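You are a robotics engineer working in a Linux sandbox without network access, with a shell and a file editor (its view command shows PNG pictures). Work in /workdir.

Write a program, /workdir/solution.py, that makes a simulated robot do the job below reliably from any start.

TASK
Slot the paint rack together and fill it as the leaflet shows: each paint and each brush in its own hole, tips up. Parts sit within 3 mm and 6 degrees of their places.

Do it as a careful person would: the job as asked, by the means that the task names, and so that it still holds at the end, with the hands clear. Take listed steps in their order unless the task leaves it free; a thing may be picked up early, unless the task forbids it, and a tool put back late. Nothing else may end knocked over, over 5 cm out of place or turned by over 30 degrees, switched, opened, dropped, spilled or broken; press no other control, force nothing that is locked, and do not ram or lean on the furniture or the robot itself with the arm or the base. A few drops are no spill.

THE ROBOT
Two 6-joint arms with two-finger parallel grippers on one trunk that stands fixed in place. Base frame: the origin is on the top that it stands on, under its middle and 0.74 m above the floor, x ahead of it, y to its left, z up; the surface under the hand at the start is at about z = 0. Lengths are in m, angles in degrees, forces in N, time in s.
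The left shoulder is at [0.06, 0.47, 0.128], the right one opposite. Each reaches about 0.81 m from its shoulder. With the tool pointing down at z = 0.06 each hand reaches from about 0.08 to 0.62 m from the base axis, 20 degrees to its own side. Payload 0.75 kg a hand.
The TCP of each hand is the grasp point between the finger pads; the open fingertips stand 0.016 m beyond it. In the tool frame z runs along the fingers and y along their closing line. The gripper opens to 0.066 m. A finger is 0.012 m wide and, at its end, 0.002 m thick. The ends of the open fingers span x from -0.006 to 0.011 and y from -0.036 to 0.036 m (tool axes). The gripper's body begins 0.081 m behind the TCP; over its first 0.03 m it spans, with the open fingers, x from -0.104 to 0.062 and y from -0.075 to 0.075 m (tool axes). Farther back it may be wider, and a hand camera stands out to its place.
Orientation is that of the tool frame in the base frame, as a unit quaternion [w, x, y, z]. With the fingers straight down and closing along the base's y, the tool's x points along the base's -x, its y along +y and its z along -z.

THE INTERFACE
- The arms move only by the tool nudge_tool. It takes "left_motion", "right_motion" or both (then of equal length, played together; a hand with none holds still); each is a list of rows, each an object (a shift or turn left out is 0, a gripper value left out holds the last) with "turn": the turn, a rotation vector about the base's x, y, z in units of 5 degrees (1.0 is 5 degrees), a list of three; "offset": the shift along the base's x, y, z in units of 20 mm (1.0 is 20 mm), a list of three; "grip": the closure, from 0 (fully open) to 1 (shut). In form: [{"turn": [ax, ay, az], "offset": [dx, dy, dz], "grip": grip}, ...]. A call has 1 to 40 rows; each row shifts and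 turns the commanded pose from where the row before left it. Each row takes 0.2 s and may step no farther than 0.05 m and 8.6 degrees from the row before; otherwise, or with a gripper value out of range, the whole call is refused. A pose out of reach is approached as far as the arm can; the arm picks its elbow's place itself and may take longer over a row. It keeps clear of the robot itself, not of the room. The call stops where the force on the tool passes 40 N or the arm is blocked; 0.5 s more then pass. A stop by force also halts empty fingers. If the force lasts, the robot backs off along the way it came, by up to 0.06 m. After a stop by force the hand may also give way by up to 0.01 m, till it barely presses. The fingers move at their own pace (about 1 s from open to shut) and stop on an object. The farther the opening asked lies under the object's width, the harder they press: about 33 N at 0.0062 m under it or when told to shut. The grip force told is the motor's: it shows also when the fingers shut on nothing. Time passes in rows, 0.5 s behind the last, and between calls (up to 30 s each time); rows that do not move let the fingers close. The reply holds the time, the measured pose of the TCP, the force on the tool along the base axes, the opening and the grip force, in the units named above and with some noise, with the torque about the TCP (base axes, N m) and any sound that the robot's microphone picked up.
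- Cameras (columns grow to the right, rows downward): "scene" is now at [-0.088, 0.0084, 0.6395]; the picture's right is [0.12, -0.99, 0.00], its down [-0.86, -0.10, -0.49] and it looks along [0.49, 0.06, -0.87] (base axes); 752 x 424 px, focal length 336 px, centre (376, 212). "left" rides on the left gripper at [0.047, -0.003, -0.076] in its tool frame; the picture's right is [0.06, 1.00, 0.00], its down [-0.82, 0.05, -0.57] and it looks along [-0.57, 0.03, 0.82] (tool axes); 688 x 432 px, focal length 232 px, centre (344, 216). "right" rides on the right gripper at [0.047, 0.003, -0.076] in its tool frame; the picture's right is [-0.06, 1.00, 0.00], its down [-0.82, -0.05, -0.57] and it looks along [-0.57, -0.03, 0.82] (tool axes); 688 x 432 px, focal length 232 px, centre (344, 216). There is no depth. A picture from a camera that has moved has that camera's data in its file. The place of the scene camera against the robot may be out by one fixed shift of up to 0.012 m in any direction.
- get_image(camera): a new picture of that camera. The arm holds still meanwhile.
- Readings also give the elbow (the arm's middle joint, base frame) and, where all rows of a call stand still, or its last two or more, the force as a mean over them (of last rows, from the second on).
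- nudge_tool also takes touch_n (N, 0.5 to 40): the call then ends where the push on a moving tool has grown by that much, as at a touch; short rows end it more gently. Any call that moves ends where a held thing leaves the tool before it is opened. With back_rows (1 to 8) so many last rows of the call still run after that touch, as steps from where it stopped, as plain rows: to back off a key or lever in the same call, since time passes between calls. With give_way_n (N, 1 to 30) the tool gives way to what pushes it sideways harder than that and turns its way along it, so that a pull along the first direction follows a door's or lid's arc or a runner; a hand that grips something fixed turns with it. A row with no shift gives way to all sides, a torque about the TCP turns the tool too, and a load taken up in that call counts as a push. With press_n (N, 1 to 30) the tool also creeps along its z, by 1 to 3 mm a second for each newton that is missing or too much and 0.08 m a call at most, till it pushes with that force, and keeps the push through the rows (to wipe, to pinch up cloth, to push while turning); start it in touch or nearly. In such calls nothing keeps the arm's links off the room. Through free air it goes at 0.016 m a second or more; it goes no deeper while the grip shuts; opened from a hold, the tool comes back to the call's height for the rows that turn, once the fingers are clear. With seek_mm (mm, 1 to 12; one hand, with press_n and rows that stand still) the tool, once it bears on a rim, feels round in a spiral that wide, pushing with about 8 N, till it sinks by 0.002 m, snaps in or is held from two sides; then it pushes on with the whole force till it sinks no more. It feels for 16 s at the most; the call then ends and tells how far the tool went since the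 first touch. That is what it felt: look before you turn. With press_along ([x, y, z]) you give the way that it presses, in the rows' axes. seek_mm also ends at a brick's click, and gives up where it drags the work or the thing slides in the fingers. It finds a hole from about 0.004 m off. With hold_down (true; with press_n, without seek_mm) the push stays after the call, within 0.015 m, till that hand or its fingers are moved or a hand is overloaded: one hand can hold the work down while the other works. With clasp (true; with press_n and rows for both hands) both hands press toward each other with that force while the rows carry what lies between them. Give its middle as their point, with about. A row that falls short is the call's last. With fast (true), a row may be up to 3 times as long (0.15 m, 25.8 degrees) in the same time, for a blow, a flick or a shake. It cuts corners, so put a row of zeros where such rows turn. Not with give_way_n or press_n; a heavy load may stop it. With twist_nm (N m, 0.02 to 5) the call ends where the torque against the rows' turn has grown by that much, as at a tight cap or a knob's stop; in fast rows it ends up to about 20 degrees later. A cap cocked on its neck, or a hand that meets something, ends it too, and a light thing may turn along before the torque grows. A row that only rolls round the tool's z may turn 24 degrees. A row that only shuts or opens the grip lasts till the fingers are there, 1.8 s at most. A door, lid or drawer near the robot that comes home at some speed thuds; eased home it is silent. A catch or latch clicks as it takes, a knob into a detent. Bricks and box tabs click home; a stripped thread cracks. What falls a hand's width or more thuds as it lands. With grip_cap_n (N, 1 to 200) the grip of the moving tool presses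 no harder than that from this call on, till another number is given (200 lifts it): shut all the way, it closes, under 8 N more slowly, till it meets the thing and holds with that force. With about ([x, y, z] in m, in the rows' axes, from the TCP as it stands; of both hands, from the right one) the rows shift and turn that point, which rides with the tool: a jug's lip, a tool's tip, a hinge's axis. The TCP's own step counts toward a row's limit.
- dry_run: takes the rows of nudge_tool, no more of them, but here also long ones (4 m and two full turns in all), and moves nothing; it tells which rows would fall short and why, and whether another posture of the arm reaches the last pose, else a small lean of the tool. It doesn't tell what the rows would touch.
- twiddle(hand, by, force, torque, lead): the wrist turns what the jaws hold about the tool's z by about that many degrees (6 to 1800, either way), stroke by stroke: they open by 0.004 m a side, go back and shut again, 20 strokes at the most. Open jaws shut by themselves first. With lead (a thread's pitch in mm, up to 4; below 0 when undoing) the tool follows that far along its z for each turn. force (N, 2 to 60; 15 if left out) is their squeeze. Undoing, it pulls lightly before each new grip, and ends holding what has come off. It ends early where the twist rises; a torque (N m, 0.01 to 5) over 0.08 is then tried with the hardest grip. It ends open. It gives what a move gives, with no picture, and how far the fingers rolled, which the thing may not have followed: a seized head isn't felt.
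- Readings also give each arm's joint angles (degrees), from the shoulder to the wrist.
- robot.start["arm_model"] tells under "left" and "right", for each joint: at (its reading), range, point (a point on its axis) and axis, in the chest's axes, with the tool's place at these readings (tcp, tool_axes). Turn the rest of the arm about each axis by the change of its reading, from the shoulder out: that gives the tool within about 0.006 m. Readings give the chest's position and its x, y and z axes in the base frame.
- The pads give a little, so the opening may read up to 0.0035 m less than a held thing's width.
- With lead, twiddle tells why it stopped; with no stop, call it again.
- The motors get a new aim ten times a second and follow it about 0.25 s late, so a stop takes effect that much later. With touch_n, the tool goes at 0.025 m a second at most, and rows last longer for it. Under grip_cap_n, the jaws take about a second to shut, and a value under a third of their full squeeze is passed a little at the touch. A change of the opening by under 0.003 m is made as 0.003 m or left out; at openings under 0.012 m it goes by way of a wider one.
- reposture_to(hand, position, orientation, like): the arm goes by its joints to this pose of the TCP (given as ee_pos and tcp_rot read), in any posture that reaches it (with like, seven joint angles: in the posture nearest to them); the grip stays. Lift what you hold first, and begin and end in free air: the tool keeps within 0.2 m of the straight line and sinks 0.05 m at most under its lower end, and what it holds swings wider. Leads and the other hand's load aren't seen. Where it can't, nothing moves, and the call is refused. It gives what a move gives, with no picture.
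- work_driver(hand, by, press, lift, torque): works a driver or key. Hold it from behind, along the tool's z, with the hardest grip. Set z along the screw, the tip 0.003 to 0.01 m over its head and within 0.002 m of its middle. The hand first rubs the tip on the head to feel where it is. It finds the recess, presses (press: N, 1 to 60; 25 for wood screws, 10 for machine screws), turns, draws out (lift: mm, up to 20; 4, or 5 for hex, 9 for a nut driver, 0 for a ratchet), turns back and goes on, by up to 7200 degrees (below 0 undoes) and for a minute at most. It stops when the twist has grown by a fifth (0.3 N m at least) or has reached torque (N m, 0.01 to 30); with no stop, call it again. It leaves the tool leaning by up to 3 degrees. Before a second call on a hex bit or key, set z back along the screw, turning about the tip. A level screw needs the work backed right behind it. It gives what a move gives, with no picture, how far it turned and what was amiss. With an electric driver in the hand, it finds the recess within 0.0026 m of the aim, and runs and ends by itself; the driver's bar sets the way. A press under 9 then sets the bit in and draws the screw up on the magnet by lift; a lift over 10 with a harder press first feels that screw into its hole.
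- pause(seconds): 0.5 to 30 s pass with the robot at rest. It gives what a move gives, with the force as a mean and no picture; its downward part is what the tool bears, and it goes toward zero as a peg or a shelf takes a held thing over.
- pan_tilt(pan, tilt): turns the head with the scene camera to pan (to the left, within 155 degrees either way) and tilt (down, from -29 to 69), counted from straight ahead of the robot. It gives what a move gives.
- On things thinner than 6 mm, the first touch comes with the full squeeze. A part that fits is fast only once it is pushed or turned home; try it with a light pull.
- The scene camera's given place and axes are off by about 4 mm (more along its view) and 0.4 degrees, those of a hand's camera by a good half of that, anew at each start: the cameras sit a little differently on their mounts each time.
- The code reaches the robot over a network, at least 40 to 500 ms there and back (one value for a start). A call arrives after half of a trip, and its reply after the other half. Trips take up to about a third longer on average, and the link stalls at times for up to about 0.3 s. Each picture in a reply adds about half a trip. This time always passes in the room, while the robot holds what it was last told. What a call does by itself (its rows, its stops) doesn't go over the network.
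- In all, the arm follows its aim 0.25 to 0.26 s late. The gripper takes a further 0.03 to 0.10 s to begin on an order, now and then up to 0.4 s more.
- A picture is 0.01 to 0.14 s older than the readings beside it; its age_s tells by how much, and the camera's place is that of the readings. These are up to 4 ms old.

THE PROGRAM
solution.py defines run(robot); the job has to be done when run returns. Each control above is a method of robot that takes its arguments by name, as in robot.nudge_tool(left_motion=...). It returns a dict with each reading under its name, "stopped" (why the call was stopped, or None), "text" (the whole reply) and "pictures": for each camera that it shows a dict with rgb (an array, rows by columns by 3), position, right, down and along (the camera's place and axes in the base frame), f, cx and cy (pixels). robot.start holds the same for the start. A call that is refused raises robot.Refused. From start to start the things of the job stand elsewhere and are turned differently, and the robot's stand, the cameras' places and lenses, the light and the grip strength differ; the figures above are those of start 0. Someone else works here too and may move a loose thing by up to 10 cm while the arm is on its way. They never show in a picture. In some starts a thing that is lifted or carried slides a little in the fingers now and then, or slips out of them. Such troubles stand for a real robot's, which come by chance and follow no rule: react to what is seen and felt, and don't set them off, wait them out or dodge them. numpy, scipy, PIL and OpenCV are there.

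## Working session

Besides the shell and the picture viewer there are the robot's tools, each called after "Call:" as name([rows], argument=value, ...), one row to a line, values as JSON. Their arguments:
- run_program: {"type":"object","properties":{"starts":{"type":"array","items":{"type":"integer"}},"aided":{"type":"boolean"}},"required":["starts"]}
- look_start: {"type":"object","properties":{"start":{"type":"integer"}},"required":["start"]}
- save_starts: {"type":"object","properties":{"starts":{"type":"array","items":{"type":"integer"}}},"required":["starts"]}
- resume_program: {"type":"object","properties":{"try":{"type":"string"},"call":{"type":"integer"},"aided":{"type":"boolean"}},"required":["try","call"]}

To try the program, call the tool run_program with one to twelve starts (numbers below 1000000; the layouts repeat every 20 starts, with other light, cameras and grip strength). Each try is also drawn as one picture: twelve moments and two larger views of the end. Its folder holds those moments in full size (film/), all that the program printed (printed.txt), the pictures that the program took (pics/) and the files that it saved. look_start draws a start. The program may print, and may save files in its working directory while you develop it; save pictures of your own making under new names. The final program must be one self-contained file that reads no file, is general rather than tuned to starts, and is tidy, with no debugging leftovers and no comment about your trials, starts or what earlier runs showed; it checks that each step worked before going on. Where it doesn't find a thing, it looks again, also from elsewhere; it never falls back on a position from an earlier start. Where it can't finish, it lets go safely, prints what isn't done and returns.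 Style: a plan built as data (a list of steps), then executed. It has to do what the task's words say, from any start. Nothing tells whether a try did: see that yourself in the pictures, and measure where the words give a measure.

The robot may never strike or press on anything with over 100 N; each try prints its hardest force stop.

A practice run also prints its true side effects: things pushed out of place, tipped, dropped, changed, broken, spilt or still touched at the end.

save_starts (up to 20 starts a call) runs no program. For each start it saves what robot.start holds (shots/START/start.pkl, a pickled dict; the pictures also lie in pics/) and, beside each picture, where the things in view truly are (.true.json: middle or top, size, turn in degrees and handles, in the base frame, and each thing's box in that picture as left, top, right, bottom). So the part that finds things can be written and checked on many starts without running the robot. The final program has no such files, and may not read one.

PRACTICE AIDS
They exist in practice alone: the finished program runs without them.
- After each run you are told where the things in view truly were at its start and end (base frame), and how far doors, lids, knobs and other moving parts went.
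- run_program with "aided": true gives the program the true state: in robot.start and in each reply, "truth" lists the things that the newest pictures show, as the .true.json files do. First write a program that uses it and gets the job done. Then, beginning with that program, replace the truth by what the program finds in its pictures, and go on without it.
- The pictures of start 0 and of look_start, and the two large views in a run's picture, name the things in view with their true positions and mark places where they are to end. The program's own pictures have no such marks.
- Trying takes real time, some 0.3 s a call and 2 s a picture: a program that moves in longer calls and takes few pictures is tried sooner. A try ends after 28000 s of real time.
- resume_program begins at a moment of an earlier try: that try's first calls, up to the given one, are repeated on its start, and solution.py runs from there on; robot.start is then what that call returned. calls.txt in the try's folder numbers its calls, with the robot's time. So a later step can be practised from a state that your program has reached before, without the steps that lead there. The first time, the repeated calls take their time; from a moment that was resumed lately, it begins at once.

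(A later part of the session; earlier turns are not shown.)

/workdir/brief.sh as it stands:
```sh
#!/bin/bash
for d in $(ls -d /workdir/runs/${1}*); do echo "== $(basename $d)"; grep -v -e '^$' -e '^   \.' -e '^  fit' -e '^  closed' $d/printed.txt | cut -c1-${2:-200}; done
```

```bash
cd /workdir; sed -n '16,18p;58,60p' v/mem.txt; ./brief.sh 019 170 | grep -v -e '^ lower True' -e '^STEP' -e '^ route' | head -120
```

```text
10:54:57
Mem:            3984        1538        2001          13         671        2446
 10:54:57 up  2:00,  0 users,  load average: 2.92, 1.23, 0.54
11:01:57
Mem:            3984        1150        2400          13         661        2834
 11:01:57 up  2:07,  0 users,  load average: 0.30, 0.53, 0.46
== 019_start20
FOUND 55 16 leaflet 0.96; base 1.00; holder 0.96; brush stand 0.98; back panel 0.83; riser 0.99; right side panel 0.65; left side panel 0.63; lower plate 0.98; upper plat
 lower False 371 18 [ 0.4 -1.  37.1 -0.2 -0.1 -0.1] tips [-0.4 -0.1 59.9] 0.0161
END 787 912 57
== 019_start21
FOUND 55 17 leaflet 0.98; base 0.99; holder 0.95; brush stand 0.98; back panel 0.71; riser 0.99; right side panel 0.62; left side panel 0.60; lower plate 0.95; upper plat
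lower plate: it does not sit in its place
upper plate: the base is not where it was
FOUND 371 2 base [163.3  34.9  -0.2   0.1  -0.3 -74.1]0.58
upper plate: the base is not where it was
FOUND 411 2 base [163.1  34.8   0.1   0.1  -0.5 -74. ]0.60
upper plate: the base is not where it was
END 418 530 44
== 019_start23
FOUND 55 16 leaflet 0.98; base 1.00; holder 0.94; brush stand 0.97; back panel 0.67; riser 0.99; right side panel 0.55; left side panel 0.51; lower plate 0.96; upper plat
  !! 64 ['stops so far: 1, the hardest at 60 N', 'stopped in row 5 (right hand): the force on the tool passed its limit at 60 N (the readings are from after the stop); th
riser: the right arm stopped: stopped in row 5 (right hand): the force on the tool passed its limit at 60 N (the readings are from after the stop); the commanded pose is 
  !! 65 ['stops so far: 1, the hardest at 60 N'] 0.0659 0.0508
  !! 66 ['stops so far: 1, the hardest at 60 N'] 0.0659 0.051
  !! 67 ['stops so far: 1, the hardest at 60 N'] 0.0659 0.051
  !! 68 ['stops so far: 1, the hardest at 60 N'] 0.0659 0.051
  !! 69 ['stops so far: 1, the hardest at 60 N'] 0.0659 0.051
  !! 70 ['stops so far: 1, the hardest at 60 N'] 0.0659 0.051
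GONE ['riser'] [22, 23, 24]
  !! 74 ['stops so far: 1, the hardest at 60 N'] 0.0659 0.051
  !! 75 ['stops so far: 1, the hardest at 60 N'] 0.0659 0.051
  !! 77 ['stops so far: 1, the hardest at 60 N'] 0.0659 0.051
  !! 78 ['stops so far: 1, the hardest at 60 N'] 0.0659 0.051
  !! 80 ['stops so far: 1, the hardest at 60 N'] 0.0659 0.051
  !! 81 ['stops so far: 1, the hardest at 60 N'] 0.0659 0.051
  !! 83 ['stops so far: 1, the hardest at 60 N'] 0.0659 0.051
  !! 84 ['stops so far: 1, the hardest at 60 N'] 0.0659 0.051
  !! 86 ['stops so far: 1, the hardest at 60 N'] 0.0659 0.051
  !! 87 ['stops so far: 1, the hardest at 60 N'] 0.0659 0.051
  !! 89 ['stops so far: 1, the hardest at 60 N'] 0.0659 0.051
  !! 90 ['stops so far: 1, the hardest at 60 N'] 0.0659 0.051
  !! 92 ['stops so far: 1, the hardest at 60 N'] 0.0659 0.051
  !! 93 ['stops so far: 1, the hardest at 60 N'] 0.0659 0.051
  !! 94 ['stops so far: 1, the hardest at 60 N'] 0.0659 0.0659
  !! 95 ['stops so far: 1, the hardest at 60 N'] 0.0659 0.0659
  !! 97 ['stops so far: 1, the hardest at 60 N'] 0.0659 0.0659
  !! 98 ['stops so far: 1, the hardest at 60 N'] 0.0659 0.0659
  !! 100 ['stops so far: 1, the hardest at 60 N'] 0.0659 0.0659
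  !! 101 ['stops so far: 1, the hardest at 60 N'] 0.0659 0.0659
  !! 103 ['stops so far: 1, the hardest at 60 N'] 0.0659 0.0659
  !! 104 ['stops so far: 1, the hardest at 60 N'] 0.0659 0.0659
  !! 106 ['stops so far: 1, the hardest at 60 N'] 0.0659 0.0659
  !! 107 ['stops so far: 1, the hardest at 60 N'] 0.0659 0.0659
  !! 109 ['stops so far: 1, the hardest at 60 N'] 0.0659 0.0659
  !! 110 ['stops so far: 1, the hardest at 60 N'] 0.0659 0.0659
  !! 112 ['stops so far: 1, the hardest at 60 N'] 0.0659 0.0659
  !! 113 ['stops so far: 1, the hardest at 60 N'] 0.0659 0.0659
  !! 115 ['stops so far: 1, the hardest at 60 N'] 0.0659 0.0659
  !! 116 ['stops so far: 1, the hardest at 60 N'] 0.0659 0.0659
FOUND 116 1 riser [ 160.4 -203.2   -0.2    0.    -0.1 -159.3]0.99
  !! 117 ['stops so far: 1, the hardest at 60 N'] 0.0659 0.054
  !! 118 ['stops so far: 1, the hardest at 60 N'] 0.0659 0.054
  !! 119 ['stops so far: 1, the hardest at 60 N'] 0.0659 0.054
  !! 121 ['stops so far: 1, the hardest at 60 N'] 0.0659 0.054
  !! 122 ['stops so far: 1, the hardest at 60 N'] 0.0659 0.054
  !! 123 ['stops so far: 1, the hardest at 60 N'] 0.0659 0.054
  !! 124 ['stops so far: 1, the hardest at 60 N'] 0.0659 0.0397
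  !! 125 ['stops so far: 1, the hardest at 60 N'] 0.0659 0.0397
  !! 126 ['stops so far: 1, the hardest at 60 N'] 0.0659 0.0397
  !! 127 ['stops so far: 1, the hardest at 60 N'] 0.0659 0.0397
  !! 128 ['stops so far: 1, the hardest at 60 N'] 0.0659 0.0397
  !! 131 ['stops so far: 1, the hardest at 60 N'] 0.0659 0.0397
  !! 132 ['stops so far: 1, the hardest at 60 N'] 0.0659 0.0397
  !! 133 ['stops so far: 1, the hardest at 60 N'] 0.0659 0.0397
  !! 136 ['stops so far: 1, the hardest at 60 N'] 0.0659 0.0397
  !! 137 ['stops so far: 1, the hardest at 60 N'] 0.0659 0.0397
  !! 138 ['stops so far: 1, the hardest at 60 N'] 0.0659 0.0397
  !! 139 ['stops so far: 1, the hardest at 60 N'] 0.0659 0.0397
  !! 140 ['stops so far: 1, the hardest at 60 N'] 0.0659 0.0397
  !! 141 ['stops so far: 1, the hardest at 60 N'] 0.0659 0.0397
  !! 142 ['stops so far: 1, the hardest at 60 N'] 0.0659 0.0397
  !! 143 ['stops so far: 1, the hardest at 60 N'] 0.0659 0.0397
  !! 144 ['stops so far: 1, the hardest at 60 N'] 0.0659 0.0397
  !! 145 ['stops so far: 1, the hardest at 60 N'] 0.0659 0.0397
  !! 146 ['stops so far: 1, the hardest at 60 N'] 0.0659 0.0397
  !! 147 ['stops so far: 1, the hardest at 60 N'] 0.0659 0.0397
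  !! 148 ['stops so far: 1, the hardest at 60 N'] 0.0659 0.0397
  !! 149 ['stops so far: 1, the hardest at 60 N'] 0.0659 0.0397
  !! 150 ['stops so far: 1, the hardest at 60 N'] 0.0659 0.0478
  !! 151 ['stops so far: 1, the hardest at 60 N'] 0.0659 0.0478
  !! 152 ['stops so far: 1, the hardest at 60 N'] 0.0659 0.0478
  !! 155 ['stops so far: 1, the hardest at 60 N'] 0.0659 0.0478
  !! 156 ['stops so far: 1, the hardest at 60 N'] 0.0659 0.0478
  !! 157 ['stops so far: 1, the hardest at 60 N'] 0.0659 0.0478
  !! 158 ['stops so far: 1, the hardest at 60 N'] 0.0659 0.0478
  !! 159 ['stops so far: 1, the hardest at 60 N'] 0.0659 0.0478
  !! 163 ['stops so far: 1, the hardest at 60 N'] 0.0205 0.0478
  !! 164 ['stops so far: 1, the hardest at 60 N'] 0.0205 0.0478
  !! 166 ['stops so far: 1, the hardest at 60 N'] 0.0205 0.0478
  !! 167 ['stops so far: 1, the hardest at 60 N'] 0.0205 0.0478
  !! 168 ['stops so far: 1, the hardest at 60 N'] 0.0205 0.0478
  !! 169 ['stops so far: 1, the hardest at 60 N'] 0.0205 0.0478
  !! 170 ['stops so far: 1, the hardest at 60 N'] 0.0049 0.0478
  !! 171 ['stops so far: 1, the hardest at 60 N'] 0.0049 0.0478
  !! 172 ['stops so far: 1, the hardest at 60 N'] 0.0049 0.0478
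  !! 173 ['stops so far: 1, the hardest at 60 N'] 0.0049 0.0656
  !! 174 ['stops so far: 1, the hardest at 60 N'] 0.0049 0.0656
  !! 177 ['stops so far: 1, the hardest at 60 N'] 0.0049 0.0656
  !! 178 ['stops so far: 1, the hardest at 60 N'] 0.0049 0.0656
  !! 179 ['stops so far: 1, the hardest at 60 N'] 0.0049 0.0656
  !! 182 ['stops so far: 1, the hardest at 60 N'] 0.0049 0.0656
  !! 183 ['stops so far: 1, the hardest at 60 N'] 0.0049 0.0656
  !! 184 ['stops so far: 1, the hardest at 60 N'] 0.0049 0.0656
  !! 185 ['stops so far: 1, the hardest at 60 N'] 0.0049 0.0656
  !! 186 ['stops so far: 1, the hardest at 60 N'] 0.0049 0.0656
  !! 187 ['stops so far: 1, the hardest at 60 N'] 0.0049 0.0656
  !! 188 ['stops so far: 1, the hardest at 60 N'] 0.0049 0.0656
  !! 189 ['stops so far: 1, the hardest at 60 N'] 0.0049 0.0656
  !! 190 ['stops so far: 1, the hardest at 60 N'] 0.0049 0.0656
  !! 191 ['stops so far: 1, the hardest at 60 N'] 0.0049 0.0656
  !! 192 ['stops so far: 1, the hardest at 60 N'] 0.0127 0.0656
  !! 193 ['stops so far: 1, the hardest at 60 N'] 0.0127 0.0656
  !! 194 ['stops so far: 1, the hardest at 60 N'] 0.0127 0.0656
  !! 197 ['stops so far: 1, the hardest at 60 N'] 0.0127 0.0656
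  !! 198 ['stops so far: 1, the hardest at 60 N'] 0.0127 0.0656
```

```bash
cd /workdir && ls && wc -l src/*.py
```

```text
brief.sh
build.py
dev
last.sh
pics
runs
shots
solution.py
src
start0
sub.py
survey.py
t1.py
t2.py
v
  118 src/00_head.py
  127 src/10_mat.py
  137 src/20_arm.py
  124 src/30_kit.py
  106 src/40_room.py
  223 src/50_fit.py
  142 src/60_find.py
  232 src/70_rig.py
  117 src/75_lookout.py
   73 src/80_grasp.py
  111 src/85_route.py
  198 src/90_work.py
   37 src/95_plan.py
 1745 total
```

```bash
cd /workdir && cat src/90_work.py src/95_plan.py
```

```text
# ------------------------------------------------------------------------------------------------
# The work: taking a thing, bringing it to the rack and sliding it in
# ------------------------------------------------------------------------------------------------

# How a thing may have slid in the fingers: down (mm) and about their closing line (degrees).
SLIDES = [(drop, 0) for drop in (0, -6, -3, 3, 6, 10, 15)] + [(2, turn) for turn in (-16, -8, 8, 16)]


@dataclass(eq=False)
class Step:
    picture: int    # of the leaflet; the steps of one picture may be taken in any order
    name: str
    shape: Shape
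    colour: str
    place: tuple    # where its foot belongs in the rack (mm)
    entries: tuple  # the heights over that place (mm) at which it enters a slot or hole

    def takes(self, thing):
        return thing is not None and (thing.shape, thing.colour) == (self.shape, self.colour)

    @property
    def rise(self):
        return max(self.entries[0] + 20, 52) * MM

    @property
    def seats(self):
        """The poses in the rack in which the thing is right."""
        turns = range(0, 360, 360 if self.shape is SIDE_PANEL else 180 if self.shape.profile is None else 15)
        return pose(np.multiply(self.place, MM)) @ spin(2, np.multiply(turns, DEG))


class Worker(Planner):
    # ---- taking and leaving ----

    def approach(self, thing, hold):
        arm, grasp = hold.arm, hold.grasp
        self.travel(arm, arm.joints_for(thing.pose @ grasp.tool @ shift(z=-APPROACH)), grasp.opening)

    def close_on(self, thing, hold):
        arm, grasp, tips = hold.arm, hold.grasp, pose(FINGERTIPS)
        for short in (14 * MM, 0):
            self.line(arm, thing.pose @ grasp.tool @ shift(z=-short), 4 * MM)
            self.settle(arm, thing.pose @ grasp.tool @ shift(z=-short) @ tips, tips,
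                        (2, 2, 4, 2, 2, 2) if short else (0.8, 0.8, 1, 1.5, 1.5, 1.5))
        if apart(arm.tool @ tips, thing.pose @ grasp.tool @ tips)[0] < 4 * MM:
            self.grip(arm, 0)
        if not -3.5 * MM < arm.opening - grasp.width < 2 * MM:
            self.failed_grasps.append((thing, grasp))
            self.leave(arm, grasp.opening)
            raise Setback("the fingers did not close on it")

    def leave(self, arm, opening=None):
        self.relax(arm)
        arm.held = None
        self.grip(arm, opening or arm.opening + OPEN_TO_LEAVE)
        self.line(arm, arm.tool @ shift(z=-APPROACH), 4 * MM)

    def take(self, thing, hold):
        arm = hold.arm
        self.approach(thing, hold)
        self.measure(thing, self.look(arm))
        self.close_on(thing, hold)
        arm.held, arm.in_hand = thing, inverse(arm.tool) @ thing.pose
        self.line(arm, shift(z=LIFT) @ arm.tool, 4 * MM)

    def hand_over(self, thing, giver, taker):
        self.park(taker.arm)
        self.travel(giver.arm, giver.arm.joints_for(giver.end @ inverse(giver.arm.in_hand)))
        self.approach(thing, taker)
        self.measure_held(giver.arm, self.look(*self.arms, None))
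        self.close_on(thing, taker)
        taker.arm.held, taker.arm.in_hand = thing, inverse(taker.arm.tool) @ thing.pose
        self.leave(giver.arm, giver.grasp.opening)

    def get_hold(self, thing, holds):
        """Goes through the holds of a route and returns the last one."""
        if not self.holding(thing):
            self.take(thing, holds[0])
        for giver, taker in zip(holds, holds[1:]):
            self.hand_over(thing, giver, taker)
        return holds[-1]

    def measure_held(self, arm, views):
        """Measures how the thing sits in the fingers, also if it has slid in them."""
        thing = arm.held
        tips = arm.tool @ pose(FINGERTIPS)
        slides = [pose(-drop * MM * tips[2, :3]) @ spin(1, turn * DEG) for drop, turn in SLIDES]
        found = fit_widely(thing, views, self.solids([thing]), tips, (1.5, 1, 1.5, 1.5, 2.5, 1.5), slides)
        if found.match < 0.5:
            raise Setback("it can't be made out in the fingers")
        thing.pose, arm.in_hand = found.pose, inverse(arm.tool) @ found.pose

    # ---- sliding in ----

    def watch(self, arm, seat):
        """Brings the other hand's camera to where it sees the thing and the rack, out of the arm's way."""
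        helper, thing, tool = self.other(arm), arm.held, seat @ inverse(arm.in_hand)
        solids = self.surroundings(helper, [thing, self.base])
        for joints in arm.joints_for(reaching(tool, 0)[[0, 3]]):
            solids += arm_solids(arm, joints, arm.opening)
        self.go_and_see(helper, [thing, self.base], solids)

    def lower(self, arm, seat, entries):
        """Steers the held thing down through its slots or holes; tells whether it came home."""
        thing = arm.held
        half_length = thing.shape.bounds[1][:2].max()
        tolerance = np.array([0.5, 0.5, 1.5, 0.9, 0.9, min(0.5 * MM / half_length / DEG, 2)])

        def height():
            return (thing.pose[2, 3] - seat[2, 3]) / MM

        for entry in (*entries, 0):
            if height() > entry + 9:
                self.line(arm, shift(z=(entry + 6) * MM) @ seat @ inverse(arm.in_hand), 3 * MM)
            if entry:
                self.settle(arm, shift(z=(entry + 4) * MM) @ seat, arm.in_hand, tolerance * (1, 1, 2, 1, 1, 1))
            stalls = 0
            while height() > (entry - 5 if entry else 2.5 if stalls > 4 else 1.2 if stalls > 1 else -0.7):
                before = height()
                self.settle(arm, shift(z=(before - 2.5) * MM) @ seat, arm.in_hand, tolerance, tries=1)
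                stalls += height() > before - 0.4
                if stalls > 9:
                    return False
        return True

    def slide_in(self, arm, step, end):
        thing, place = arm.held, inverse(self.base.pose) @ end

        def over_seat(height):
            return shift(z=height) @ self.base.pose @ place @ inverse(arm.in_hand)

        def measure_both():
            views = self.look(*self.arms)
            self.measure(self.base, views)
            self.measure_held(arm, views)

        self.travel(arm, arm.joints_for(over_seat(step.rise)))
        self.watch(arm, end)
        measure_both()
        self.line(arm, over_seat(step.rise))
        for _ in range(4):
            self.line(arm, over_seat((step.entries[0] + 10) * MM), 4 * MM)
            measure_both()
            if self.lower(arm, self.base.pose @ place, step.entries):
                thing.pose = self.base.pose @ place
                return self.leave(arm)
        self.line(arm, over_seat(step.rise), 4 * MM)
        raise Setback("it would not slide in")

    def check_seated(self, thing):
        views, place = self.look(*self.arms), inverse(self.base.pose) @ thing.pose
        self.measure(self.base, views)
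        seat = self.base.pose @ place
        found = fit_widely(thing.at(seat), views, self.solids([thing]), pose(thing.at(seat).middle),
                           (0.7, 0.7, 1, 1, 1, 0.7), [shift(z=z * MM) for z in (0, 4, 9)])
        thing.pose = found.pose
        distance, angle = apart(seat, found.pose)
        if found.match < 0.35 or distance > 2.8 * MM or angle > 5 * DEG:
            raise Setback("it does not sit in its place")
        self.things.remove(thing)
        self.base.riders += (thing.at(place),)

    def carry_out(self, step):
        things = [thing for thing in self.things if step.takes(thing)]
        things = [thing for thing in things if self.holding(thing)] or things
        self.take_stock(self.base, *things)
        routes = [(self.route(thing, self.base.pose @ step.seats, step.rise), thing) for thing in things]
        holds, thing = min(routes, key=lambda route: len(route[0]) if route[0] else np.inf)
        if not holds:
            raise Setback("no arm can bring it to its place")
        last = self.get_hold(thing, holds)
        self.slide_in(last.arm, step, last.end)
        self.check_seated(thing)

    def recover(self):
        """Brings both hands into free air after a setback."""
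        self.take_readings(self.robot.pause(seconds=1))
        for arm in sorted(self.arms, key=lambda arm: arm.held is not None):
            load = carry_balls(arm.in_hand, arm.held.shape.balls) if arm.held else None
            for _ in range(2):
                if self.gaps(arm, arm.joints, arm.opening, self.surroundings(arm), load) < 10 * MM:
                    self.line(arm, shift(z=LIFT) @ arm.tool if arm.held else arm.tool @ shift(z=-APPROACH), 4 * MM)
            if not arm.aim_known:
                self.anchor(arm)

    def attempt(self, step):
        try:
            self.carry_out(step)
            return True
        except Setback as setback:
            print(f"{step.name}: {setback}")
        for _ in range(3):
            with suppress(Setback):
                self.recover()
                break
        return False


# ------------------------------------------------------------------------------------------------
# The leaflet, step by step
# ------------------------------------------------------------------------------------------------

PLAN = [
    Step(2, "riser", RISER, "wood", (0, 18, 12), (10,)),
    Step(3, "right side panel", SIDE_PANEL, "wood", (86, 0, 3), (9,)),
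    Step(3, "left side panel", SIDE_PANEL, "wood", (-86, 0, 3), (9,)),
    Step(4, "back panel", BACK_PANEL, "wood", (0, 47, 12), (62, 32)),
    Step(5, "lower plate", LOWER_PLATE, "wood", (0, -31, 42), (10,)),
    Step(5, "upper plate", UPPER_PLATE, "wood", (0, 18, 74), (10,)),
    Step(6, "black paint", BOTTLE, "black", (-60, 18, 42), (38,)),
    Step(6, "grey paint", BOTTLE, "grey", (-20, 18, 42), (38,)),
    Step(6, "white paint", BOTTLE, "white", (20, 18, 42), (38,)),
    Step(6, "yellow paint", BOTTLE, "yellow", (60, 18, 42), (38,)),
    Step(7, "brown paint", BOTTLE, "brown", (-20, -31, 12), (36,)),
    Step(7, "green paint", BOTTLE, "green", (20, -31, 12), (36,)),
    Step(8, "orange brush", BRUSH, "orange", (-60, -31, 3), (45, 9)),
    Step(8, "teal brush", BRUSH, "teal", (60, -31, 3), (45, 9)),
]
ATTEMPTS = 3


def run(robot):
    worker = Worker(robot, [Thing(step.name, step.shape, step.colour) for step in PLAN])
    worker.first_survey()
    for _, steps in itertools.groupby(PLAN, lambda step: step.picture):
        tries = dict.fromkeys(steps, 0)
        while tries:
            step = min(tries, key=lambda step: (not any(step.takes(arm.held) for arm in worker.arms), tries[step]))
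            tries[step] += 1
            if tries[step] > ATTEMPTS:
                return
            if worker.attempt(step):
                del tries[step]
    for arm in worker.arms:
        worker.park(arm)
```

```bash
cd /workdir && cat src/00_head.py src/10_mat.py src/20_arm.py
```

```text
"""Slots the paint rack together and fills it as its leaflet shows.

The grid of the cutting mat tells where each camera truly is, and from that both arms are
calibrated. The parts are found by their colours and measured by their edges, on the table and in
the fingers. The leaflet is written down as a list of steps; each one is planned against a model
of the room, carried out and checked.
"""
import itertools
from contextlib import suppress
from dataclasses import dataclass
from functools import cached_property

import cv2
import numpy as np
from scipy.optimize import least_squares, linear_sum_assignment
from scipy.sparse.csgraph import dijkstra
from scipy.spatial.distance import cdist
from scipy.spatial.transform import Rotation

MM = 0.001
DEG = np.pi / 180
UNITS = np.repeat([MM, DEG], 3)
X, Y, Z = np.eye(3)


class Setback(Exception):
    """Something did not go as planned; the step may be tried again."""


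# ------------------------------------------------------------------------------------------------
# Poses: 4 x 4 matrices, singly or in stacks
# ------------------------------------------------------------------------------------------------

def pose(place=(0, 0, 0), axes=np.eye(3)):
    place, axes = np.asarray(place, float), np.asarray(axes, float)
    out = np.zeros(np.broadcast_shapes(place.shape[:-1], axes.shape[:-2]) + (4, 4))
    out[..., :3, :3], out[..., :3, 3], out[..., 3, 3] = axes, place, 1
    return out


def shift(x=0.0, y=0.0, z=0.0):
    return pose((x, y, z))


def spin(axis, angle):
    """The turn about the x (0), y (1) or z (2) axis."""
    out = np.zeros(np.shape(angle) + (4, 4))
    i, j = (axis + 1) % 3, (axis + 2) % 3
    out[..., axis, axis] = out[..., 3, 3] = 1
    out[..., i, i] = out[..., j, j] = np.cos(angle)
    out[..., j, i] = np.sin(angle)
    out[..., i, j] = -out[..., j, i]
    return out


def inverse(frame):
    axes = np.swapaxes(frame[..., :3, :3], -1, -2)
    return pose(-(axes @ frame[..., :3, 3:])[..., 0], axes)


def carry(frame, points):
    """Points given in a frame, expressed in that frame's parent."""
    points = np.asarray(points, float)
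    if points.ndim == 1:
        return frame[..., :3, :3] @ points + frame[..., :3, 3]
    return points @ np.swapaxes(frame[..., :3, :3], -1, -2) + frame[..., None, :3, 3]


def turn_matrix(vector):
    return Rotation.from_rotvec(vector).as_matrix()


def turn_between(first, second):
    """The rotation vector, in the parent's axes, that takes the first pose to the second."""
    relative = second[..., :3, :3] @ np.swapaxes(first[..., :3, :3], -1, -2)
    return Rotation.from_matrix(relative).as_rotvec()


def difference(first, second):
    """Shift and rotation vector, in the parent's axes, from the first pose to the second."""
    return np.concatenate([second[..., :3, 3] - first[..., :3, 3], turn_between(first, second)], -1)


def displaced(frame, change):
    """The pose that differs from `frame` by `change`."""
    change = np.asarray(change, float)
    return pose(frame[:3, 3] + change[..., :3], turn_matrix(change[..., 3:]) @ frame[:3, :3])


def apart(first, second):
    """Distance and angle between two poses."""
    change = difference(first, second)
    return length(change[..., :3]), length(change[..., 3:])


def straight(first, second, step, turn_step=3 * DEG):
    """Poses along the straight way, without the first one."""
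    distance, angle = apart(first, second)
    count = int(max(distance / step, angle / turn_step)) + 1
    return displaced(first, np.arange(1, count + 1)[:, None] / count * difference(first, second))


def on_table(x, y, heading=0.0, z=0.0):
    return shift(x, y, z) @ spin(2, heading)


def heading_of(frame):
    return np.arctan2(frame[1, 0], frame[0, 0])


def length(vectors):
    return np.linalg.norm(vectors, axis=-1)


def unit(vectors):
    return vectors / np.maximum(length(vectors), 1e-12)[..., None]


# ------------------------------------------------------------------------------------------------
# The cutting mat: its grid tells where a camera truly is
# ------------------------------------------------------------------------------------------------

GRID = 12.7 * MM
HEAVY_EVERY = 4


def reported_pose(picture):
    left, _, right = np.linalg.svd(np.array([picture[k] for k in ("right", "down", "along")]).T)
    return pose(picture["position"], left @ right)


def bluish(colours):
    red, green, blue = cv2.split(colours)
    return (blue > 1.2 * red + 4) & (green > 1.05 * red) & (blue > 1.04 * green) & (blue > 35)


def mat_lines(rgb):
    """Points on the mat's light lines: pixel places, normals of the lines and their strengths."""
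    blue = bluish(cv2.GaussianBlur(rgb.astype(np.float32), (0, 0), 1))
    on_mat = cv2.erode(blue.astype(np.uint8), np.ones((5, 5), np.uint8), borderValue=0) > 0
    light = cv2.GaussianBlur(np.log(rgb.astype(np.float32).sum(2) + 20), (0, 0), 1)
    du, dv, duu, dvv, duv = (cv2.Sobel(light, cv2.CV_32F, a, b) * (a + b) / 8
                             for a, b in ((1, 0), (0, 1), (2, 0), (0, 2), (1, 1)))
    spread = np.hypot((duu - dvv) / 2, duv)
    strength = spread - (duu + dvv) / 2
    v, u = np.nonzero(on_mat & (strength > 0.004) & (np.abs(2 * spread - strength) < 0.45 * strength))
    angle = np.arctan2(-2 * duv[v, u], dvv[v, u] - duu[v, u]) / 2
    normals = np.stack([np.cos(angle), np.sin(angle)], 1)
    slope = du[v, u] * normals[:, 0] + dv[v, u] * normals[:, 1]
    to_crest = (slope / strength[v, u])[:, None] * normals
    crest = np.abs(to_crest).max(1) < 0.55
    return (np.stack([u, v], 1) + to_crest + 0.5)[crest], normals[crest], strength[v, u][crest]


def number_lines(spots, middle, family):
    """Numbers the lines of one family in a small patch; also tells which points sit on one."""
    across, along = ((spots - middle) / GRID).T[[family, 1 - family]]
    warps = np.arange(-0.24, 0.25, 0.02)
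    waves = np.exp(2j * np.pi * np.outer(1 + warps, across)) @ np.exp(2j * np.pi * np.outer(along, warps))
    i, j = np.unravel_index(np.argmax(np.abs(waves)), waves.shape)
    phase = np.angle(waves[i, j]) / (2 * np.pi)
    count = (1 + warps[i]) * across + warps[j] * along - phase
    return np.round(count) + np.round(middle[family] / GRID + phase), np.abs(count - np.round(count)) < 0.15


def camera_over_mat(picture, guess):
    """The camera's pose, counted from a crossing of heavy lines as `guess` is, or None."""
    pixels, normals, strength = mat_lines(picture["rgb"])
    rays = np.c_[(pixels - (picture["cx"], picture["cy"])) / picture["f"], np.ones(len(pixels))]
    axes, height = guess[:3, :3], guess[2, 3]
    planes = np.abs(np.c_[normals, -(normals * rays[:, :2]).sum(1)] @ axes.T)[:, :2]
    family = planes.argmax(1)
    ways = rays @ axes.T
    fall = np.maximum(-ways[:, 2], 1e-3)
    slant = np.choose(family, ways.T[:2]) / fall
    pixel_size = length(axes[family, :2] + slant[:, None] * axes[2, :2]) / fall * height / picture["f"]
    usable = (GRID / pixel_size > 4.5) & (planes.min(1) < 0.45 * planes.max(1))
    if usable.sum() < 600:
        return None
    kept = np.flatnonzero(usable & (strength > 0.35 * np.percentile(strength[usable], 75)))
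    kept = np.random.default_rng(0).permutation(kept)[:6000]
    rays, family, strength, pixel_size = rays[kept], family[kept], strength[kept], pixel_size[kept]
    spots = guess[:2, 3] + ways[kept, :2] / fall[kept, None] * height

    seeds = spots[:150]
    near = length(seeds[:, None] - spots) < 35 * MM
    richness = np.minimum(*(near @ ((family == k) * np.sqrt(pixel_size)) for k in (0, 1)))
    prior = 1 / np.array([0.03, 0.03, 0.01, 0.08, 0.08, 0.08]) ** 2
    for _ in range(3):
        seed = seeds[np.argmax(richness)]
        richness[length(seeds - seed) < 40 * MM] *= 0.1
        reach = length(spots - seed)
        numbers, weights, camera = np.zeros(len(rays)), np.zeros(len(rays)), guess
        for k in (0, 1):
            patch = (reach < 35 * MM) & (family == k)
            numbers[patch], weights[patch] = number_lines(spots[patch], seed, k)
        for radius in (0, 0, 0.045, 0.06, 0.085, 0.12, 0.18, 0.3, 2, 2, 2):
            ways = rays @ camera[:3, :3].T
            slant = -np.choose(family, ways.T[:2]) / ways[:, 2]
            across = camera[family, 3] + camera[2, 3] * slant
            if radius:
                numbers = np.round(across / GRID)
            miss = (across - numbers * GRID) / pixel_size
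            if radius:
                weights = (reach < radius) / (1 + (miss / (0.5 if radius > 1 else 1)) ** 2) ** 2
            by_shift = np.c_[family == 0, family == 1, slant]
            by_turn = np.cross(ways, by_shift) * (-camera[2, 3] / ways[:, 2:])
            slopes = np.c_[by_shift, by_turn] / pixel_size[:, None]
            weighted = slopes.T * weights
            camera = displaced(camera, np.linalg.solve(weighted @ slopes + np.diag(prior),
                                                       -weighted @ miss - prior * difference(guess, camera)))
        hits = np.abs(miss) < 0.7
        if hits.mean() > 0.7:
            break
    else:
        return None

    period = GRID * HEAVY_EVERY
    for k in (0, 1):
        lines = [strength[hits & (family == k) & (numbers % HEAVY_EVERY == n)] for n in range(HEAVY_EVERY)]
        if min(map(len, lines)) < 10:
            return None
        camera[k, 3] -= GRID * np.argmax([np.log(line).mean() for line in lines])
        camera[k, 3] += period * np.round((guess[k, 3] - camera[k, 3]) / period)
    return camera


class Mat:
    """The frame that everything is measured in: fixed to the mat, and close to the base frame."""

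    def __init__(self, pictures):
        period = GRID * HEAVY_EVERY
        phases = np.zeros(2, complex)
        for picture in pictures:
            reported = reported_pose(picture)
            found = camera_over_mat(picture, reported)
            if found is not None:
                phases += np.exp(2j * np.pi * (reported - found)[:2, 3] / period)
        self.crossing = shift(*np.angle(phases) / (2 * np.pi) * period)

    def locate(self, picture, guess):
        found = camera_over_mat(picture, inverse(self.crossing) @ guess)
        return None if found is None else self.crossing @ found


# ------------------------------------------------------------------------------------------------
# An arm: its links, how it truly differs from its readings, and how its soft joints follow
# ------------------------------------------------------------------------------------------------

UPPER_ARM, ELBOW_CRANK, FOREARM, WRIST_TO_TCP = 0.3, 0.05955, 0.3, 0.1997
JOINT_LOW = np.array([-60, -95, 24, -168, 14, -170]) * DEG
JOINT_HIGH = np.array([150, 66, 165, 168, 122, 170]) * DEG
FULL_OPENING = 0.066
FINGERS_DOWN = spin(1, np.pi)

# Spread of: the stand's shift and tilt, the joints' zeros, the camera's shift and turn on its mount.
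ERROR_SPREAD = np.r_[np.array([8, 8, 2]) * MM, np.array([0.5, 0.5, 0.8, 0.6, 0.6, 2.5, 2.5, 3]) * DEG,
                     np.array([1.5, 1.5, 4]) * MM, np.array([0.15, 0.15, 0.15]) * DEG]


class Arm:
    def __init__(self, side, start):
        model = start["arm_model"][side]
        self.side = side
        self.sign = 1 if side == "right" else -1
        self.shoulder = np.add(model["point"][1], (0, 0, start["chest position"][2]))
        self.joints = np.delete(model["at"], 2) * DEG
        self.reported_mount = inverse(self.read_pose(self.joints)) @ reported_pose(start["pictures"][side])
        self.aim, self.aim_known = self.joints, False
        self.opening = start[side + "_width"]
        self.held = self.in_hand = None
        self.sightings = []
        self.set_errors(np.zeros(len(ERROR_SPREAD)))

    def set_errors(self, errors):
        self.errors = errors
        self.stand = pose(self.shoulder + errors[:3], turn_matrix([*errors[3:5], 0]))
        self.zeros = errors[5:11]
        self.mount = self.reported_mount @ pose(errors[11:14], turn_matrix(errors[14:17]))

    def links(self, joints):
        """The frames of the upper arm, the forearm and the tool, counted from the shoulder."""
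        waist, lift, elbow, roll, bend, twist = np.moveaxis(joints, -1, 0)
        upper = spin(2, self.sign * waist) @ spin(1, lift)
        fore = upper @ shift(ELBOW_CRANK, 0, UPPER_ARM) @ spin(1, elbow)
        wrist = fore @ shift(z=FOREARM) @ spin(2, self.sign * roll) @ spin(1, bend)
        return upper, fore, wrist @ spin(2, self.sign * twist) @ shift(z=WRIST_TO_TCP)

    def solve(self, tool):
        """Joint angles for a tool pose counted from the shoulder; a stretched arm if it is too far."""
        wrist = carry(tool, (0, 0, -WRIST_TO_TCP))
        upper, span = np.hypot(UPPER_ARM, ELBOW_CRANK), length(wrist)
        waist = np.arctan2(wrist[..., 1], wrist[..., 0])
        slope = np.arctan2(length(wrist[..., :2]), wrist[..., 2])
        at_shoulder = np.arccos(np.clip((upper ** 2 + span ** 2 - FOREARM ** 2) / (2 * upper * span), -1, 1))
        at_wrist = np.arccos(np.clip((FOREARM ** 2 + span ** 2 - upper ** 2) / (2 * FOREARM * span), -1, 1))
        lift = slope - at_shoulder - np.arctan2(ELBOW_CRANK, UPPER_ARM)
        rest = spin(1, -slope - at_wrist) @ spin(2, -waist) @ tool
        return np.stack([self.sign * waist, lift, slope + at_wrist - lift,
                         self.sign * np.arctan2(rest[..., 1, 2], rest[..., 0, 2]),
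                         np.arccos(np.clip(rest[..., 2, 2], -1, 1)),
                         self.sign * np.arctan2(rest[..., 2, 1], -rest[..., 2, 0])], -1)

    def read_pose(self, joints):
        return pose(self.shoulder) @ self.links(joints)[2]

    def read_joints(self, tool):
        return self.solve(pose(-self.shoulder) @ tool)

    def tool_at(self, joints):
        """Where the tool truly is when the joints read so."""
        return self.stand @ self.links(joints + self.zeros)[2]

    def joints_for(self, tool):
        """What the joints read when the tool truly is there."""
        return self.solve(inverse(self.stand) @ tool) - self.zeros

    @property
    def tool(self):
        return self.tool_at(self.joints)

    @staticmethod
    def within_range(joints, slack=0.0):
        return ((joints > JOINT_LOW - slack) & (joints < JOINT_HIGH + slack)).all(-1)

    def take_readings(self, reply):
        """Joins the joint angles with the finer reading of the tool's pose."""
        joints = np.delete(reply[self.side + "_joint angles"], 2) * DEG
        w, *vector = reply[self.side + "_tcp_rot"]
        read = pose(reply[self.side + "_ee_pos"], Rotation.from_quat([*vector, w]).as_matrix())
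        here, noise = self.read_pose(joints), np.repeat([1e-4, 8e-4], 3)
        slopes = difference(here, self.read_pose(joints + 1e-5 * np.eye(6))) / 1e-5 / noise
        self.joints = joints + np.linalg.solve(slopes @ slopes.T + np.eye(6) / 5e-4 ** 2,
                                               slopes @ (difference(here, read) / noise))
        self.opening = reply[self.side + "_width"]

    def calibrate(self, joints, camera):
        """Adds a true pose of the hand's camera and fits the arm's errors to all of them."""
        self.sightings.append((joints, camera))
        all_joints, cameras = map(np.array, zip(*self.sightings))
        noise = np.repeat([0.2 * MM, 0.04 * DEG], 3)

        def misfit(scaled):
            self.set_errors(scaled * ERROR_SPREAD)
            return np.r_[(difference(self.tool_at(all_joints) @ self.mount, cameras) / noise).ravel(), scaled]

        fit = least_squares(misfit, self.errors / ERROR_SPREAD, loss="soft_l1", f_scale=3, max_nfev=15)
        self.set_errors(fit.x * ERROR_SPREAD)

    def dead_band(self, joints):
        """How far the aim has to lie from each joint to move it down (first row) or up in angle."""
        wrist = carry(self.links(joints)[1], (0, 0, FOREARM))
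        lever = length(wrist[:2]) / 0.5
        return np.array([[-0.24, -0.1 - 1.7 * lever, -0.9, -0.2, -0.3, -0.2],
                         [0.08, 0.15 - 0.5 * lever, -0.05, 0.2, 0.3, 0.15]]) * DEG

    def aims_along(self, postures):
        """The aims that draw the joints through the postures."""
        lead, aims = self.aim - self.joints, []
        for before, joints in zip([self.joints, *postures], postures):
            lead = np.clip(lead + 8 * (joints - before), *self.dead_band(joints))
            aims.append(joints + lead)
        return aims

    def aim_toward(self, goal, carried, tolerance):
        """The next aim that brings a frame carried by the tool nearer to its goal. As few joints as
        will do are stirred, harder each time that they stick; the others rest in their dead bands."""
        here = self.tool @ carried
        wanted = difference(here, goal) / tolerance
        slopes = difference(here, self.tool_at(self.joints + 1e-4 * np.eye(6)) @ carried) / 1e-4 / tolerance
        stirred = np.array(list(itertools.product((0, 1), repeat=6)))
        effects = stirred[:, :, None] * slopes
        steps = np.linalg.solve(effects @ np.swapaxes(effects, 1, 2) + np.eye(6) / DEG ** 2,
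                                effects @ wanted[:, None])[..., 0]
        costs = length(steps @ slopes - wanted) ** 2 + length(steps / DEG) ** 2 + stirred @ (1, 3, 1.5, 2, 3, 1)
        step = steps[np.argmin(costs)]
        low, high = self.dead_band(self.joints)
        rest, half = self.joints + (low + high) / 2, (high - low) / 2
        push = np.clip(np.sign(step) * (self.aim - rest) + 0.05 * DEG, 0.8 * half, half + 0.6 * DEG)
        return rest + np.sign(step) * push + 0.7 * np.clip(step, -2 * DEG, 2 * DEG)
```

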